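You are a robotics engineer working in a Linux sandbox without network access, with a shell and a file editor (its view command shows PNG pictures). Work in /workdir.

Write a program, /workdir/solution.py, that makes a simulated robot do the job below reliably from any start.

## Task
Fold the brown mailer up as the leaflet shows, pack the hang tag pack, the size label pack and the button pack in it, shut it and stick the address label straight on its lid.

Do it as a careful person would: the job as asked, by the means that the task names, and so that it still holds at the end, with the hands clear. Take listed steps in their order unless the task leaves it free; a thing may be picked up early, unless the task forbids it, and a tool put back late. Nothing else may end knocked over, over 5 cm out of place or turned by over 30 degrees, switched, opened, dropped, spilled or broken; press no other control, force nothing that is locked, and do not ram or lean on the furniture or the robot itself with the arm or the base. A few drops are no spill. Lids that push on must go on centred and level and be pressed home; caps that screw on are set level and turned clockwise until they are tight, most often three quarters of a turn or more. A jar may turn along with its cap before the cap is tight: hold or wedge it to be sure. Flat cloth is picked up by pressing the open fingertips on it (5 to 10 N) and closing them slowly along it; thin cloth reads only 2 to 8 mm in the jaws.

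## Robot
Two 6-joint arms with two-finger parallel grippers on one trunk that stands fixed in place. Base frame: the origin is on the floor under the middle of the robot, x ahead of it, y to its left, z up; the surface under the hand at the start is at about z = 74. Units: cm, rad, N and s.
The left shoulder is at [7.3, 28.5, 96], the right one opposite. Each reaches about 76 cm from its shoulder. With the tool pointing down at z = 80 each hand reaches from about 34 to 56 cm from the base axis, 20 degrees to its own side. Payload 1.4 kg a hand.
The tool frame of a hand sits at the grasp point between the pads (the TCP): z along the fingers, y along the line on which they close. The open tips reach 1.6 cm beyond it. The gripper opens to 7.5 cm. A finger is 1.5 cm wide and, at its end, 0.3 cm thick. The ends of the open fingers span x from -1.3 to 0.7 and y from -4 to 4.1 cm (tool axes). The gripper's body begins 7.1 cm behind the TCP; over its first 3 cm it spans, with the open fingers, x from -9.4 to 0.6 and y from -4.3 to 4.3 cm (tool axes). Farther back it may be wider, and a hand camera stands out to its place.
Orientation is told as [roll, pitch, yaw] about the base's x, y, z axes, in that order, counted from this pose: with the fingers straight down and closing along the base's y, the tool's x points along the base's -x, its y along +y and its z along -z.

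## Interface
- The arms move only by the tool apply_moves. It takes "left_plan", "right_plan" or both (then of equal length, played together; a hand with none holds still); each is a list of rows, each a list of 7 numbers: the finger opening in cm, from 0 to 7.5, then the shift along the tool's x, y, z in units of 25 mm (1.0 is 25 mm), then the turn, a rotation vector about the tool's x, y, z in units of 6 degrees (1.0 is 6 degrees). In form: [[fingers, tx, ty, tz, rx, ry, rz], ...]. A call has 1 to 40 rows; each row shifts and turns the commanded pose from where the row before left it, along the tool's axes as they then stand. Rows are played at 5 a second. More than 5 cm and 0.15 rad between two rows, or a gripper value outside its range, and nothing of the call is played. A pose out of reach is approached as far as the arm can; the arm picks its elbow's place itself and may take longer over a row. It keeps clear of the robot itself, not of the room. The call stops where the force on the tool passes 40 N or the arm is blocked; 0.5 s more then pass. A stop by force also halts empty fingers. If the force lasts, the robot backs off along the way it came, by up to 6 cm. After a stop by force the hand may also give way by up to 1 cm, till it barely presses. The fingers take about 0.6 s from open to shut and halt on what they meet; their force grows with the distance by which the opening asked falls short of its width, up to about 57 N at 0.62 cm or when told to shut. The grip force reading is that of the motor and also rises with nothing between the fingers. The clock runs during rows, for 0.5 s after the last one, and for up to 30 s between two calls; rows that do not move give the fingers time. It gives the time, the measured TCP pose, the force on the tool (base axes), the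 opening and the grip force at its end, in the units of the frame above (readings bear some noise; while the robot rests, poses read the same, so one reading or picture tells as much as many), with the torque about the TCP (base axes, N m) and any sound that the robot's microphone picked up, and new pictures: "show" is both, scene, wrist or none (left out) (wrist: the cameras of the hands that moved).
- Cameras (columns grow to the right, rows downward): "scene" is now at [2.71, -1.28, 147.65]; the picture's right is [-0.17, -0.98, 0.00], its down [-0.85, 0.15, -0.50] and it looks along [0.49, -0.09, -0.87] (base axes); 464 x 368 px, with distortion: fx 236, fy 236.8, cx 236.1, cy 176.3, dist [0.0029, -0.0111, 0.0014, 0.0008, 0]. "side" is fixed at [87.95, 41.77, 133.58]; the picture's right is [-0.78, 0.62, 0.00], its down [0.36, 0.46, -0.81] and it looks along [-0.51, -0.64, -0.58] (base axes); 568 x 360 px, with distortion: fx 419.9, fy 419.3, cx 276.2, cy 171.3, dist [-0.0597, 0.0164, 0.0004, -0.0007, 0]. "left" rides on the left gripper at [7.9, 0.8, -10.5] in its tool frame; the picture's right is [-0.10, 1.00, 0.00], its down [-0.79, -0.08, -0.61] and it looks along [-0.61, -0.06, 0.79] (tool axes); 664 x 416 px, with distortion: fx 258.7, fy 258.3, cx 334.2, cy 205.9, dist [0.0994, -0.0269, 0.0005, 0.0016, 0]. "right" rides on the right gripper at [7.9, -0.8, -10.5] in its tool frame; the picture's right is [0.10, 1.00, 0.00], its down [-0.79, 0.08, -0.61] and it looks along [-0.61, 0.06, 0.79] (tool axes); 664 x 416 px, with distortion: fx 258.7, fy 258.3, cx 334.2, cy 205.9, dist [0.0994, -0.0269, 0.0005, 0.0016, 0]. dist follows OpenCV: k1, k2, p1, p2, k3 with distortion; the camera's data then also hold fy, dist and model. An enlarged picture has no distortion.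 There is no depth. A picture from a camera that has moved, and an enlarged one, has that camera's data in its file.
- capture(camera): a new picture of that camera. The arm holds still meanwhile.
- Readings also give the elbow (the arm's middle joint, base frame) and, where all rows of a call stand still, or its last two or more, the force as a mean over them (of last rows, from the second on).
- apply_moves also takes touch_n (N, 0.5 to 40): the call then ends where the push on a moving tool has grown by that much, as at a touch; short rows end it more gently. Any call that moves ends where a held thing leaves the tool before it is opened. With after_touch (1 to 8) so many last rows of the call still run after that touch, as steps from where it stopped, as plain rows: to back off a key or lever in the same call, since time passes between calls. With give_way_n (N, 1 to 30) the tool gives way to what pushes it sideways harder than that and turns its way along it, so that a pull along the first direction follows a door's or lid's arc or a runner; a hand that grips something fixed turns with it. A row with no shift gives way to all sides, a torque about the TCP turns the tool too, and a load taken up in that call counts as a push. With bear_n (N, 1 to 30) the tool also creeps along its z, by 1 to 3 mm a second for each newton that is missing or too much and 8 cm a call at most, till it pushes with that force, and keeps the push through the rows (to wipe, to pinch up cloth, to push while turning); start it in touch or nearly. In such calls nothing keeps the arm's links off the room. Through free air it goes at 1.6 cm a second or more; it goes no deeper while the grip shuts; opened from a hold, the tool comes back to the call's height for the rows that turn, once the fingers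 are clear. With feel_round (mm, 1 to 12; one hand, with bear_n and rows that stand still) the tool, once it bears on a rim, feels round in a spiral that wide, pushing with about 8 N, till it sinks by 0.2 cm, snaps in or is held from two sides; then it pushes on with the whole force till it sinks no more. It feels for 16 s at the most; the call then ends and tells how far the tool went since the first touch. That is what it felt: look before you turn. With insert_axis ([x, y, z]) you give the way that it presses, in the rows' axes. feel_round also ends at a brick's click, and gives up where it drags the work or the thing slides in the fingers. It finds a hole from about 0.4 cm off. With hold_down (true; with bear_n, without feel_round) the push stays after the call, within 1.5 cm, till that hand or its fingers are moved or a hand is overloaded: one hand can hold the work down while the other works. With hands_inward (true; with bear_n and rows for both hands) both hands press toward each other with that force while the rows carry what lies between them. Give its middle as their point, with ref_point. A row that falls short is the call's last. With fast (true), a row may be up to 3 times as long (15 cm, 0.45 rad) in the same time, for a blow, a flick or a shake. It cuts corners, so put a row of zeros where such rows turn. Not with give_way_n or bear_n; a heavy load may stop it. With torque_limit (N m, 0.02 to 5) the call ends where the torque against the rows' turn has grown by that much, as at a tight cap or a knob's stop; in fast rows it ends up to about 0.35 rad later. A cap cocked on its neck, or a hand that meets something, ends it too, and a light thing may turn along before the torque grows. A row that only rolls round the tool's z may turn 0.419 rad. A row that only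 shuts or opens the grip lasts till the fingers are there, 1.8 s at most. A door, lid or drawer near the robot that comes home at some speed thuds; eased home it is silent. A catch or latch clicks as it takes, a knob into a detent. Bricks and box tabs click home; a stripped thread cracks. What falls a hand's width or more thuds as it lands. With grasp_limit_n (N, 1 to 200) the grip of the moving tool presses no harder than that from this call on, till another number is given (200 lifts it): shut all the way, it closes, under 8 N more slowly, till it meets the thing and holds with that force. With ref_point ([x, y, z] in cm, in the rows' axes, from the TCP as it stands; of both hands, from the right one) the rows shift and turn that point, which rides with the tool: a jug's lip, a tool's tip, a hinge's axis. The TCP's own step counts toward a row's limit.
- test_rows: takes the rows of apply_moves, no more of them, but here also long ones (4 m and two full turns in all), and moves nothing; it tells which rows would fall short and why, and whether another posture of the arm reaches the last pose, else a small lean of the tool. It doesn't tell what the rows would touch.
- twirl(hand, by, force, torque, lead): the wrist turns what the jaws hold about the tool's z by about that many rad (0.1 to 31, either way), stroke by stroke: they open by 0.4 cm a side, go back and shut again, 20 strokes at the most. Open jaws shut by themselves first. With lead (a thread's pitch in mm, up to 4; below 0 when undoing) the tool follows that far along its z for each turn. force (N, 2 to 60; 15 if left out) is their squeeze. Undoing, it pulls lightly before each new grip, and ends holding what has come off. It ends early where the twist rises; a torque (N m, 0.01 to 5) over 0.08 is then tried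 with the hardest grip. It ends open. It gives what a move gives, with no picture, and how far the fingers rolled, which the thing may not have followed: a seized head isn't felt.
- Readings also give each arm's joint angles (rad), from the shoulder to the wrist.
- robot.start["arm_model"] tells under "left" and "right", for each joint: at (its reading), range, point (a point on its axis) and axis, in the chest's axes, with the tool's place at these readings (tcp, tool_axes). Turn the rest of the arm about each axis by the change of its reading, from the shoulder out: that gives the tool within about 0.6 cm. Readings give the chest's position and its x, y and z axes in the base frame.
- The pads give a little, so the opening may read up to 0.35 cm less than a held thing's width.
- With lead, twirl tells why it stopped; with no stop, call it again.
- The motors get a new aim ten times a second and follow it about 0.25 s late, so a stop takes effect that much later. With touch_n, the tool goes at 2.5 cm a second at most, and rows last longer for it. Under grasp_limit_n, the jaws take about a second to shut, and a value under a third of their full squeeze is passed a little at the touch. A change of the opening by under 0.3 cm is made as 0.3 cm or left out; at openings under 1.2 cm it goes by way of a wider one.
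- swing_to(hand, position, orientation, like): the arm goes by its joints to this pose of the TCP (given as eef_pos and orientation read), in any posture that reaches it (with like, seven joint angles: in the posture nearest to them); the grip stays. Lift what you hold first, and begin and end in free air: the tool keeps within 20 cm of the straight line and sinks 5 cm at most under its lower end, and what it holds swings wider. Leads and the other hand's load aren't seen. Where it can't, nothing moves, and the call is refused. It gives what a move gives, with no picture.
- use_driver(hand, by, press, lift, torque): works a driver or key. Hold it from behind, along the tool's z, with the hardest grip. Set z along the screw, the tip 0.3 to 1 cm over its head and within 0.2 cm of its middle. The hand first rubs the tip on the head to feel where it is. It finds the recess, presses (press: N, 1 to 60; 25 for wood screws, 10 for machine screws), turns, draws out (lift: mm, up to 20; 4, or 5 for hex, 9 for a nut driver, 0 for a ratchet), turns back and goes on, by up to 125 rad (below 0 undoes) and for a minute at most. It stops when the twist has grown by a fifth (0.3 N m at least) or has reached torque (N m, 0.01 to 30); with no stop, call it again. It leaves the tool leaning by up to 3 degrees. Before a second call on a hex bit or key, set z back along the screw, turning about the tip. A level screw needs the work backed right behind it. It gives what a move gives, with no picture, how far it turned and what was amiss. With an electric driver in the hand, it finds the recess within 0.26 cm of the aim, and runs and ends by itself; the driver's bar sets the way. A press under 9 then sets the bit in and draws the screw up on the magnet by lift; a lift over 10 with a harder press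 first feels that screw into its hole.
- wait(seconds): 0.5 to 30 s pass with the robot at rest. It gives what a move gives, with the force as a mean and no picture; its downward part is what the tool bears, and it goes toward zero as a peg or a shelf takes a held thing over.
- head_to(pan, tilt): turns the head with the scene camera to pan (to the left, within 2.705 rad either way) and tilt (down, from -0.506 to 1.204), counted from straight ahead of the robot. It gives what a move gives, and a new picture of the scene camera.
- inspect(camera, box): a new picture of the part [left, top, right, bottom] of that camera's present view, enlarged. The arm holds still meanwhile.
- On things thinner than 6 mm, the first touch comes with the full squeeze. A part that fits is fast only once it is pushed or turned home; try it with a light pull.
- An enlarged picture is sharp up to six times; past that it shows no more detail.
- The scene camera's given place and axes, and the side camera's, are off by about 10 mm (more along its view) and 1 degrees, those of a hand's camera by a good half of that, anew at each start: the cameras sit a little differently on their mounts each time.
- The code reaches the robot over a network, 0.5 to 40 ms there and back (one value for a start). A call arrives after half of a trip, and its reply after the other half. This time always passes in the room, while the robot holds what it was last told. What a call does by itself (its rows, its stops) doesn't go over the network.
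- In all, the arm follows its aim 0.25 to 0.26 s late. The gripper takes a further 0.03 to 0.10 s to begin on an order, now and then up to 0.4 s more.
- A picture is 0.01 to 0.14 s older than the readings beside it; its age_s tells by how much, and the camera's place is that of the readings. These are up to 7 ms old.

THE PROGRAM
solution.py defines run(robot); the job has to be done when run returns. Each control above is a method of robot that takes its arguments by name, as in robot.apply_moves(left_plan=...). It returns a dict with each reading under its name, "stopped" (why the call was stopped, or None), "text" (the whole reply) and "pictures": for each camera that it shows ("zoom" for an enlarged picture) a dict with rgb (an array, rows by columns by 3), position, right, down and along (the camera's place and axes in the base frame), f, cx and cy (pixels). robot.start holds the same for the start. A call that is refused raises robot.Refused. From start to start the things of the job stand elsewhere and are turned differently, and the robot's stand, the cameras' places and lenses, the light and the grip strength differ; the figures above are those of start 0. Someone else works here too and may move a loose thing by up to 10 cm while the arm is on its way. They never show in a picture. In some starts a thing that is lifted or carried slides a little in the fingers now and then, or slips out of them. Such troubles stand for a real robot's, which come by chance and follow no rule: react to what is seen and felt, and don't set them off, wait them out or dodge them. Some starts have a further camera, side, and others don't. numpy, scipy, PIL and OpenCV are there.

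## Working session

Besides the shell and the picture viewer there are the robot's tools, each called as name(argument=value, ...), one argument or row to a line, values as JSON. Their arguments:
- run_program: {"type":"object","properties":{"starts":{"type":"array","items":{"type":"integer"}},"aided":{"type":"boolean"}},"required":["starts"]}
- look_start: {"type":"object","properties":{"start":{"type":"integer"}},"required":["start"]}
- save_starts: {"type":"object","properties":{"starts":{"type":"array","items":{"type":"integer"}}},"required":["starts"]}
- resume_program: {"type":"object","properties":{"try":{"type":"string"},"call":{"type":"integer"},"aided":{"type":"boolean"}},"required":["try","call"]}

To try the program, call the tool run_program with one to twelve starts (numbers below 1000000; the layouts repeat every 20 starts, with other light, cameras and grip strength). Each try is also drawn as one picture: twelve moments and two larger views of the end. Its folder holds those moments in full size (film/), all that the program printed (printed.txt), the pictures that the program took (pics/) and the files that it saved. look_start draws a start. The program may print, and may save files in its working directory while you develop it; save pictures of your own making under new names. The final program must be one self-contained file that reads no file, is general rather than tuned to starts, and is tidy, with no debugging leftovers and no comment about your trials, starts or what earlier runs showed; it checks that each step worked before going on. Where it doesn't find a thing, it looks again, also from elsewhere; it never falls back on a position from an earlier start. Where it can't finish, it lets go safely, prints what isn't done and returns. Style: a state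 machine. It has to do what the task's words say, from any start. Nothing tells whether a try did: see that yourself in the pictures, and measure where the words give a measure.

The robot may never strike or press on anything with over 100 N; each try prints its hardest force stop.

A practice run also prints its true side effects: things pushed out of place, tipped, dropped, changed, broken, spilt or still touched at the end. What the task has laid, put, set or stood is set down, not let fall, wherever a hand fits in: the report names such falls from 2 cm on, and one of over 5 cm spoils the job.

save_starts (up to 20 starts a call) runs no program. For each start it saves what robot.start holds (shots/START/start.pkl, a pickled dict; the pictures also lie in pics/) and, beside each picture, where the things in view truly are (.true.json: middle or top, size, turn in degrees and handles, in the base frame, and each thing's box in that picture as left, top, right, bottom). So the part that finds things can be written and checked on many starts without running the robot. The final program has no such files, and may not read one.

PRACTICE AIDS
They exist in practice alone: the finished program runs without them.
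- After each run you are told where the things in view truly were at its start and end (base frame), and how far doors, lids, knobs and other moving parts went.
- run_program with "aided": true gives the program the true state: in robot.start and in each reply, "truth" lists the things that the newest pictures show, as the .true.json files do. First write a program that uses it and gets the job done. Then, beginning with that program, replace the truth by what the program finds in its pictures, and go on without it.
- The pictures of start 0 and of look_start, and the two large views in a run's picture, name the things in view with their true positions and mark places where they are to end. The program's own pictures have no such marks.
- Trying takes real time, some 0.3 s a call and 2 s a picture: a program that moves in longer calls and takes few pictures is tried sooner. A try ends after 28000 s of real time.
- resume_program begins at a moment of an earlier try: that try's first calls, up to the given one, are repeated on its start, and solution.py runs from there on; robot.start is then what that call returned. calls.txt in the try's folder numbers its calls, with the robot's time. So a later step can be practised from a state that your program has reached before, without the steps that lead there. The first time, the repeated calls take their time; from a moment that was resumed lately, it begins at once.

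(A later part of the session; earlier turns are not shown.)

```bash
cd /workdir && cat xl.py
```

```text
C=vec(.6,0,1.6)
LONG={'F':'front','B':'back','lid':'lid','tk':'tuck'}
for a_,b_ in(('l','left'),('r','right')):
    for c_,d_ in(('fe','front ear'),('be','back ear'),('o','outer'),('t','top'),('i','inner'),('w','wing')): LONG[a_+c_]=b_+' '+d_
def fo(b,**k): return {**b.folds,**{LONG[n]:v for n,v in k.items()}}
def hold(b,h,p,R,g=3,n=15):
    b.way(h,[vec(*p,2),vec(*p,.3)],R,g,C); b.go(h,vec(*p,.3),R,g,C,push=vec(0,0,-n))
def rider(b,panel,pt,R,**at):
    """tool pose that rides with a panel: R holds at folds `at`"""
    panel=LONG.get(panel,panel); Rf=panel_frames(fo(b,**at))[panel][0].T@R
    def f(g=None,back=0,push=FREE,part=TIP,**k):
        Q,t=panel_frames(fo(b,**k))[panel]; return b.at(Q@(vec(*pt)-back*Rf[:,2])+t,Q@Rf,g,part,push)
    return f
def pry(b,h,hinge,out,L,R,tops=(19,36),rests=(0,7),press=18,limit=7,x=.6,dbg=False):
    H=b.hands; hinge=vec(*hinge,.3); out=vec(*out,0); s=-np.sign(R[:,1]@out); A=lambda g:vec(x,s*g/2,1.6); ax=np.cross(out,UP); dn=vec(0,0,-press)
    p=hinge-(7.5-L-.55)*out; R0=rot(ax*np.radians(-1))@R
    H.swing(**{h:b.at(p+(0,0,4),R0,7.5,A(7.5))}); b.way(h,[p+(0,0,1),p],R0,7.5,A(7.5))
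    for top,rest in zip(tops,rests):
        b.go(h,p,R0,7.5,A(7.5),dn)
        H.rest(h,0,1,options=dict(grasp_limit_n=limit)); g=H.width(h); b.st('shut',h,part=A(g)); p1=b.where(h,A(g)); b.dz=p1[2]-.25; p1[2]=.3; d=g-L
        way=[]
        for a in np.linspace(0,top,int(top/6)+1)[1:]:
            c,sn=cos_sin(a); way.append(b.at(p1,rot(ax*np.radians(a))@R,0,A(d*c+np.sqrt(L*L-(d*sn)**2)),dn))
        H.move(**{h:way}); b.st('turned',h,part=A(H.width(h)))
        if dbg: b.tr('',[h])
        H.move(options=dict(grasp_limit_n=200),**{h:b.at(p1,rot(ax*np.radians(top*.4))@R,0,A(g),dn)}) if 0 else 0
        H.rest(h,7.5,1,options=dict(grasp_limit_n=200))
        b.go(h,p+(0,0,.6),rot(ax*np.radians(top))@R,7.5,A(7.5))
        if top!=tops[-1]: b.tr('',[h],True); b.go(h,p+(0,0,.6),R0,7.5,A(7.5))
    b.go(h,p+(0,0,6),R0,7.5,A(7.5))
def fork(b,h,wall,th,c,dip,g=None,r=3.6,s=3.7,off=(0,0,0),push=FREE,cam=1):
    sg=-1 if wall=='F' else 1; ct,st=cos_sin(th); rh=vec(sg*ct,0,st); S=SIDE[h]
    d=yawed(-S*c-b.yaw)@vec(cos_sin(dip)[0],0,-cos_sin(dip)[1]); y=unit(np.cross(d,rh)); x=np.cross(y,d)
    if cam*x@rh>0: x,y=-x,-y
    e=-unit(d-(d@rh)*rh); p=vec(sg*5.67,S*8.5,.15)+r*rh+s*e
    return b.at(p+off,np.c_[x,y,d],g,vec(-.6,0,.3),push)
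def take(b,h,stop,out,g=4.2,under=.7,away=4.5):
    """slides open fingers over a raised edge, the lower one `under` below the final pinch line"""
    H=b.hands; y=stop.R[:,1]*np.sign(stop.R[2,1]); o=yawed(b.yaw)@vec(*out,0); p=stop.p+y*(g/2-under)
    H.swing(**{h:Stop(p+o*away+(0,0,5),stop.R,g)}); H.move(**{h:[Stop(p+o*away+(0,0,.7),stop.R,g),Stop(p+o*(away-1),stop.R,g),Stop(p,stop.R,g)]}); b.st('in',h)
    H.move(**{h:[Stop(stop.p+y*(x/2-under),stop.R,x) for x in(3,2)]+[Stop(stop.p,stop.R,1.3)]})
def earp(b,h,wall,th,phi,psi,r,s,g=None,push=FREE,cam=1):
    sg=-1 if wall=='F' else 1; S=SIDE[h]; e=h[0]+('fe' if wall=='F' else 'be'); Q,t=panel_frames(fo(b,**{wall:th,e:phi}))[LONG[e]]
    d=yawed(-S*psi*sg)@vec(0,-S,0); x=np.cross(UP,d); x*=-cam*sg*np.sign(x[0])
    return b.at(Q@vec(sg*(5.67+r),S*(8.5+s),.15)+t,Q@np.c_[x,np.cross(d,x),d],g,TIP,push)
def sched(S,a0,a1,n):
    S=np.array(S,float); return [(a,np.interp(a,S[:,0],S[:,1])) for a in np.linspace(a0,a1,n+1)[1:]]
def drag(b,centre,yaw,n=4):
    H=b.hands; R=down(180); P={h:vec(0,13*SIDE[h],.3) for h in SIDE}
    H.swing(**{h:Stop(b.world(P[h]+(0,0,4))-R@TIP,R,0) for h in SIDE})
    H.move(**{h:[Stop(b.world(P[h]+(0,0,z))-R@TIP,R,0) for z in(1,.2,-.5,-1,-1)] for h in SIDE}); b.st('down')
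    z={h:b.where(h)[2]+74 for h in SIDE}; c0,y0=b.centre,b.yaw; way={h:[] for h in SIDE}
    def spot(h,k): p=c0+k*(centre-c0)+yawed(y0+k*(yaw-y0))@P[h]; p[2]=z[h]; return p
    for h in SIDE:
        way[h].append(Stop(spot(h,0)-R@TIP,R,0,-n*UP))
        for k in np.linspace(0,1,7): way[h].append(Stop(spot(h,k)-R@TIP,R,0,n*(.8*unit(spot(h,k+.01)-spot(h,k))-UP)))
    H.move(step=1,**way); b.st('dragged')
    H.move(**{h:[Stop(H.pose(h)[0]+(0,0,k),R,0) for k in(0,5)] for h in SIDE}); b.centre,b.yaw=centre,yaw
def flank(R,E,e,n,depth):
    """tip place and the tool point that goes there, for a shut finger whose back pushes an edge E"""
    s=np.sign(R[:,1]@(n-e)); t=R@vec(0,-s*.19,.98); ax=np.cross(e,n); t=unit(t-(t@ax)*ax)
    return E+depth*(t if t@n<0 else -e), vec(0,s*.22,1.6)
def pusher(b,panel,edge,out,R,depth,width,L,radial=1.5,dz=0):
    panel=LONG.get(panel,panel); out=vec(*out,0)
    def f(a,load=1,off=(0,0,0)):
        Q,t=panel_frames({**b.folds,panel:a})[panel]; e,n=Q@out,Q[:,2]; r=R(a) if callable(R) else R
        p,part=flank(r,Q@vec(*edge,0)+t,e,n,depth); ft=.022*width*(.4*a+9.6)/(L-(depth if a>70 else 0))
        return b.at(p+off+(0,0,dz),r,0,part,load*(ft*n-radial*e))
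    return f
def hold2(b,h,p,R,n=20):
    b.hands.swing(**{h:b.at(vec(*p,5),R,0,C)}); hold(b,h,p,R,0,n)
def unhold(b,h,up=8):
    H=b.hands; p,R=H.goal(h); H.move(**{h:[Stop(p,R),Stop(p+(0,0,up),R)]})
def overfold(b,h,panel,f,out,a0,top=168,back=100,dbg=False):
    H=b.hands; o=vec(*out,0)
    H.swing(**{h:f(a0,0,2*o+(0,0,5))}); H.move(**{h:[f(a0,0,2*o+(0,0,1)),f(a0,0,1.5*o),f(a0,0)]})
    for A in([a0+5,a0+15,50,65,80],[95,110,125],[140,155,top,top]):
        H.move(**{h:[f(a) for a in A]}); b.st(str(A[-1]),h)
        if dbg: b.tr('',['side',h])
    H.move(**{h:[f(a,k) for a,k in zip(np.linspace(top,back,5)[1:],(.75,.5,.25,0))]+[f(back-10,0,2*o+(0,0,5))]})
def park(b,*hs):
    H=b.hands; H.swing(**{h:Stop(vec(25,31*SIDE[h],74+26),down(180)) for h in hs or SIDE})


def stroke(b,h,hinge,out,L,R,th,top,press=15,limit=6,x=.6,first=False,goal=168,dbg=False):
    H=b.hands; hinge=vec(*hinge,.3); out=vec(*out,0); s=-np.sign(R[:,1]@out); A=lambda g:vec(x,s*g/2,1.6); ax=np.cross(out,UP); dn=vec(0,0,-press)
    d=min(7.5-L*cos_sin(th)[0]-.6,L+.3); p=hinge-d*out; lean=lambda a:rot(ax*np.radians(a))@R; R0=lean(-3); hc=L*cos_sin(th)[1]
    while not H.reaches(h,*b.at(p,lean(top),3,A(3))[:2],.08): top-=2
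    if first: H.swing(**{h:b.at(p+(0,0,hc+3),R0,7.5,A(7.5))})
    H.move(**{h:[b.at(p+(0,0,.6),R0,7.5,A(7.5)),b.at(p,R0,7.5,A(7.5)),b.at(p,R0,7.5,A(7.5),dn)]})
    p1=b.where(h,A(7.5)); b.dz=p1[2]-.25; p1[2]=.3; d=(hinge-p1)@out
    if th<31:
        H.move(options=dict(grasp_limit_n=limit),**{h:[b.at(p1,R0,d+1,A(7.2),dn-k*out) for k in(1,2,3,4,5)]}); g=H.width(h); print('  shut g',g,'d %.2f'%d,'dz %.2f'%b.dz,'th %.0f'%np.degrees(np.arccos(min(1,(g-d)/L))),'(%.0f)'%th)
        if g<d+L*cos_sin(45)[0]: th=np.degrees(np.arccos(max(0,(g-d)/L)))
    if th<31:
        d1=g-L*cos_sin(th)[0]
        def gp(a): c,sn=cos_sin(a); return d1*c+np.sqrt(max(1,L*L-(d1*sn+hc)**2))
        H.move(turn=8.2,**{h:[b.at(p1,lean(a),gp(a)-1.5,A(gp(a)),dn-5*out) for a in np.linspace(0,top,int(top/8)+2)[1:]]}); a=top; gg=gp(a)
    else:
        top=min(top,np.degrees(np.arcsin(min(1,(L-1.5)/d)))); end=min(goal,90+top+np.degrees(np.arcsin(min(1,d*cos_sin(top)[0]/L)))); way=[]
        for t in np.linspace(th,end,int((end-th)/8)+2):
            a=np.interp(t,[th,130,150,170],[0,top,top,top-(15 if d>L-.3 else 0)])
            gg=d*cos_sin(a)[0]+L*cos_sin(t-a)[0] if t<90+a else d*cos_sin(t)[1]/cos_sin(t-a)[1]
            gg=np.clip(gg+.25,1.25,7.5); way.append(b.at(p1,lean(a),gg,A(gg),dn-3*out*(t>90)))
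        H.move(turn=8.2,options=dict(grasp_limit_n=3*limit),**{h:way+way[-1:]*2}); print('  d %.2f end %.0f top %.0f'%(d,end,top))
    g=H.width(h); print('  pred g %.2f'%gg,g,b.where(h,A(g))-p1); b.tr('',[h,'side'] if dbg else [h]); p1=b.where(h,A(g)); p1[2]=.3
    H.move(options=dict(grasp_limit_n=200),**{h:[b.at(p1,lean(a*(1-.2*k)),g+(7.5-g)*k/4,A(g+(7.5-g)*k/4),dn) for k in(1,2,3,4)]+[b.at(p1,lean(0),7.5,A(7.5),dn)]})
    p1=b.where(h,A(7.5)); H.move(**{h:[b.at(p1,lean(0),7.5,A(7.5),dn),b.at(p1,lean(0),7.5,A(7.5)),b.at(p1+(0,0,1),lean(0),7.5,A(7.5))]})
def fold(b,h,panel,hinge,out,L,R,top,limit,goal=168,dbg=False,until=84,n=8):
    first=True; name=LONG[panel]; H=b.hands
    for i in range(n):
        th=b.folds[name]
        if th>until: break
        stroke(b,h,hinge,out,L,R,th,top,limit=limit,first=first,goal=goal,dbg=dbg); first=False; b.tr('rest',[h,'scene','side'],True)
    p,R=H.goal(h); H.move(**{h:Stop(p+(0,0,8),R)})
def front_ear(b,h,top=166,s0=3.7,r=3.4,cycles=1):
    H=b.hands; S=SIDE[h]; name=h+' front ear'; o=OTHER[h]
    hold2(b,o,(1,-S*13),tool(o,10,25,180),15)
    def f(a,g=None,up=0):
        Q,t=panel_frames({**b.folds,name:a})[name]; z=Q@vec(1,0,0); x=Q@vec(0,-S,0)
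        return b.at(Q@vec(-5.67-r-up,S*(8.5+s0),.15)+t,np.c_[x,np.cross(z,x),z],g,C)
    a0=max(b.folds[name],-10); a1=a0
    while not H.reaches(h,*f(a1)[:2],.04): a1+=2
    def start(up):
        s=f(a1,4,up); return Stop(s.p+f(a0,4,up).p-s.p,s.R,4)
    H.swing(**{h:start(6)}); H.move(**{h:start(0)}); b.st('in %.0f'%a1,h,part=C); b.tr('',[h])
    H.move(**{h:[f(a1,3),f(a1+3,0)]}); H.rest(h,0,2); b.st('shut',h,part=C)
    for k in range(cycles):
        H.move(**{h:[f(a) for a in np.arange(a1+10 if k==0 else 100,top,12)]+[f(top)]*2}); b.st('top',h,part=C); b.tr('',[h,'side'])
        H.move(**{h:[f(a) for a in np.linspace(top,88,7)]})
    H.rest(h,2.5,1); H.move(**{h:f(88,2.5,7)}); unhold(b,o); b.tr('rest',[h,'side','scene'],True)
def tilted(b,stop,S,tau):
    """the stop as it goes when the box is tipped by tau about its edge on side S"""
    Q=yawed(b.yaw)@leftward(-S*tau)@yawed(-b.yaw); c=b.world((0,S*8.83,.1)); return stop._replace(p=c+Q@(stop.p-c),R=Q@stop.R)
def ear_grip(b,h,B0,lam,r=2.9,s=2.6):
    name=h+' back ear'; S=SIDE[h]; Rf=panel_frames({**b.folds,'back':B0,name:90})[name][0].T@ahead(lam)@down(180)
    def f(B,g=None,back=0,push=FREE,e=None):
        Q,t=panel_frames({**b.folds,'back':B,name:b.folds[name] if e is None else e})[name]
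        return b.at(Q@(vec(5.67+r,S*(8.5+s),.15)-back*Rf[:,2])+t,Q@Rf,g,TIP,push)
    return f
def crank(b,mid=46,end=86):
    H=b.hands; fr=ear_grip(b,'right',0,3); fl=ear_grip(b,'left',mid,3,2.7,2.7)
    H.swing(right=fr(0,4,7)); H.move(right=fr(0,4)); H.rest('right',0,1); b.st('pinch','right')
    H.move(right=[fr(a,push=-1.5*UP) for a in np.linspace(0,mid,7)]); b.tr('mid',['side','scene'])
    H.swing(left=fl(mid,4,7)); H.move(left=fl(mid,4)); b.tr('',['left']); H.rest('left',0,1); b.st('pinch','left')
    H.move(right=fr(mid,0)); H.rest('right',3,1); H.move(right=fr(mid,3,8)); park(b,'right')
    H.move(left=[fl(a,push=-2*UP) for a in np.linspace(mid,end,7)]+[fl(end,push=-8*UP,e=90)]); b.st('held','left'); b.folds['back']=end; b.folds['left back ear']=90
    b.grip=tuple(fl(end,push=-8*UP))
def chain(b,h,u0=.3,lam=28,r2=2.7,r1=4.9,tau=18,dbg=True):
    H=b.hands; S=SIDE[h]; o=OTHER[h]
    def face(panel,v,O,I):
        Q,t=panel_frames({**b.folds,h+' outer':O,h+' top':I/2,h+' inner':I/2})[h+' '+panel]; return Q@vec(u0,S*v,0)+t,Q[:,2]
    def att(beta): return leftward(-S*beta)@ahead(lam)@down(180)
    def one(O,I,beta=68,off=0,load=1,g=0):
        p,n=face('inner',15.81+r2,O,I); F=.255*min(O,.4*O+9.6)/(r2+6.5*cos_sin(I)[0])
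        return b.at(p+off,att(beta),g,vec(.6,-S*(g/2+.2),1.6),load*F*n)
    def two(I,gap=.05,O=90):
        p2,n=face('inner',15.81+r2,O,I); p1,m=face('outer',8.83+r1,O,I); p1=p1-gap*m; p1[2]=min(p1[2],p2[2]); d=p2-p1
        beta=np.degrees(np.arctan2(d[2],abs(d[1]))); g=max(1.3,np.linalg.norm(d)-.2*(I<100))
        return b.at(p1,att(beta),g,vec(.6,S*g/2,1.6),1.5*m*(I<140))
    look=lambda tag:(b.st(tag,h),b.tr('',['side',h,o,'scene']),b.zoom('side',(0,S*9,5),12)) if dbg else 0
    H.move(**{o:[tilted(b,Stop(*b.grip),-S,t) for t in(tau/2,tau)]}); b.tr('tilt',['side','scene'])
    s0=tilted(b,one(0,0,off=vec(0,0,-1.6),load=0),-S,tau); back=s0._replace(p=s0.p+yawed(b.yaw)@vec(0,S*6,0))
    H.swing(**{h:back._replace(p=back.p+(0,0,6))}); H.move(**{h:[back,s0]}); look('under')
    K=[(0,0,1),(8,4,.8),(18,8,.5),(28,12,.2),(36,15,0)]
    H.move(**{h:[tilted(b,one(O,I),-S,tau*k) for O,I,k in K],o:[tilted(b,Stop(*b.grip),-S,tau*k) for O,I,k in K]}); look('36')
    H.move(**{h:[one(O,I) for O,I in((50,19),(64,23),(78,27),(89,31))]}); look('89'); b.ck('o89')
    H.move(**{h:[one(89,31,g=g) for g in(1.5,3,4)]+[two(I) for I in(35,50,70,90)]}); look('90')
    H.move(**{h:[two(I) for I in(105,120,135,150)]}); look('150'); b.ck('i150')
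    H.move(**{h:[two(I) for I in(160,170)]}); look('170')
    s=b.at((u0,S*8.5,3.7),att(0),0,C); H.move(**{h:[s]*5}); look('shut')
    H.rest(h,3,2); look('open'); H.move(**{h:b.at((u0-4,S*8.5,12),att(0),3,C)})

def inner_strokes(b,h,u=-1,lam=22,top=36,until=44,dbg=False):
    S=SIDE[h]; first=True; H=b.hands
    for i in range(5):
        th=b.folds[h+' top']+b.folds[h+' inner']
        if th>until: break
        stroke(b,h,(u,S*15.45),(0,S),6.3,ahead(lam)@down(180),th,top,limit=5,first=first,goal=135,dbg=dbg); first=False; b.tr('rest',[h,'scene','side'],True)
    p,R=H.goal(h); H.move(**{h:Stop(p+(0,0,8),R)})
def lift_outer(b,h,lam=15,r=3.6,end=90,dbg=False):
    H=b.hands; S=SIDE[h]; o=OTHER[h]; name=h+' inner'
    hold2(b,o,(0,-S*3),tool(o,10,25,180),15)
    I0=b.folds[h+' top']+b.folds[name]; k=b.folds[h+' top']/I0
    def f(O,I,g=None,up=0,load=0):
        Q,t=panel_frames({**b.folds,h+' outer':O,h+' top':k*I,name:(1-k)*I})[name]; R=leftward(-S*(90-O-I))@ahead(lam)@down(180)
        n=panel_frames({**b.folds,h+' outer':O})[h+' outer'][0][:,2]
        return b.at(Q@vec(0,S*(15.81+r),.15)+t-up*R[:,2],R,g,C,load*n*.255*min(O,.4*O+9.6)/6.5)
    I1=max(I0,55); s=f(0,I0,4); s1=f(0,I1,4); s=Stop(s.p+s.R@C-s1.R@C,s1.R,4)
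    H.swing(**{h:s._replace(p=s.p-5*s.R[:,2])}); H.move(**{h:s}); b.st('in',h,part=C); b.tr('',[h])
    H.move(**{h:[f(0,I1,3),f(0,I1,0)]}); H.rest(h,0,2); b.st('shut',h,part=C)
    Is=lambda O:np.interp(O,[0,40,90],[I1,I1,25])
    H.move(**{h:[f(O,Is(O),load=1) for O in list(np.arange(10,end,10))+[end,end]]}); b.st('top',h,part=C); b.tr('',[h,'side',o])
    H.move(**{h:[f(O,I) for O,I in((75,28),(60,32),(46,36))]}); H.rest(h,3,1); H.move(**{h:f(46,36,3,7)}); unhold(b,o); b.tr('rest',[h,o,'side','scene'],True)

def roll(b,h,u0=2.5,lam=43,z1=4.3,dbg=True,ku=.2):
    H=b.hands; S=SIDE[h]; o=OTHER[h]; O0,i0=b.folds[h+' outer'],b.folds[h+' inner']; P=vec(.65,0,-6.2)
    def att(beta): return leftward(-S*beta)@ahead(lam)@down(180)
    def two(O,t,i,r2,gap=.2,off=0,load=1):
        P=panel_frames({**b.folds,h+' outer':O,h+' top':t,h+' inner':i}); Q,c=P[h+' inner']; n=Q[:,2]; e=S*Q[:,1]; p2=Q@vec(u0,S*(15.81+r2),0)+c
        Q,c=P[h+' outer']; m=Q[:,2]; p1=Q@vec(u0,S*(8.83+z1),-gap)+c; d=p2-p1
        beta=np.clip(np.degrees(np.arctan2(d[2],-S*d[1])),0,np.interp(O,[45,85],[38,56])); g=np.clip(np.hypot(d[1],max(d[2],0)),1.3,5)
        F=.24*max(0,min(i-i0+3,.4*i+9.6))/r2; G=max(0,.255*(O-O0)-F*(r2+7*cos_sin(t+i)[0]))/z1*(O>85); f=load*(F*n+G*m); f[0]=ku*abs(f[1])
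        return b.at(p2-off*n,att(beta),g,vec(.3,-S*g/2,1.6),f)
    look=lambda tag:(b.st(tag,h),b.tr('',['side',h])) if dbg else 0
    s=two(O0,0,i0,2.4,off=2.8,load=0); H.swing(**{h:s._replace(p=s.p+yawed(b.yaw)@vec(-3,S*3,7))}); H.move(**{h:[s._replace(p=s.p+yawed(b.yaw)@vec(-2,S*2.5,1)),s,two(O0,0,i0,2.4,load=0)]}); look('at')
< truncated lines 208-303 >
...st('down',h); b.tr('',['scene','side','left','right'])
    H.move(**{h:[f(90),f(90,0,5)]}); b.tr('free',['scene','side','left','right'],True)
```

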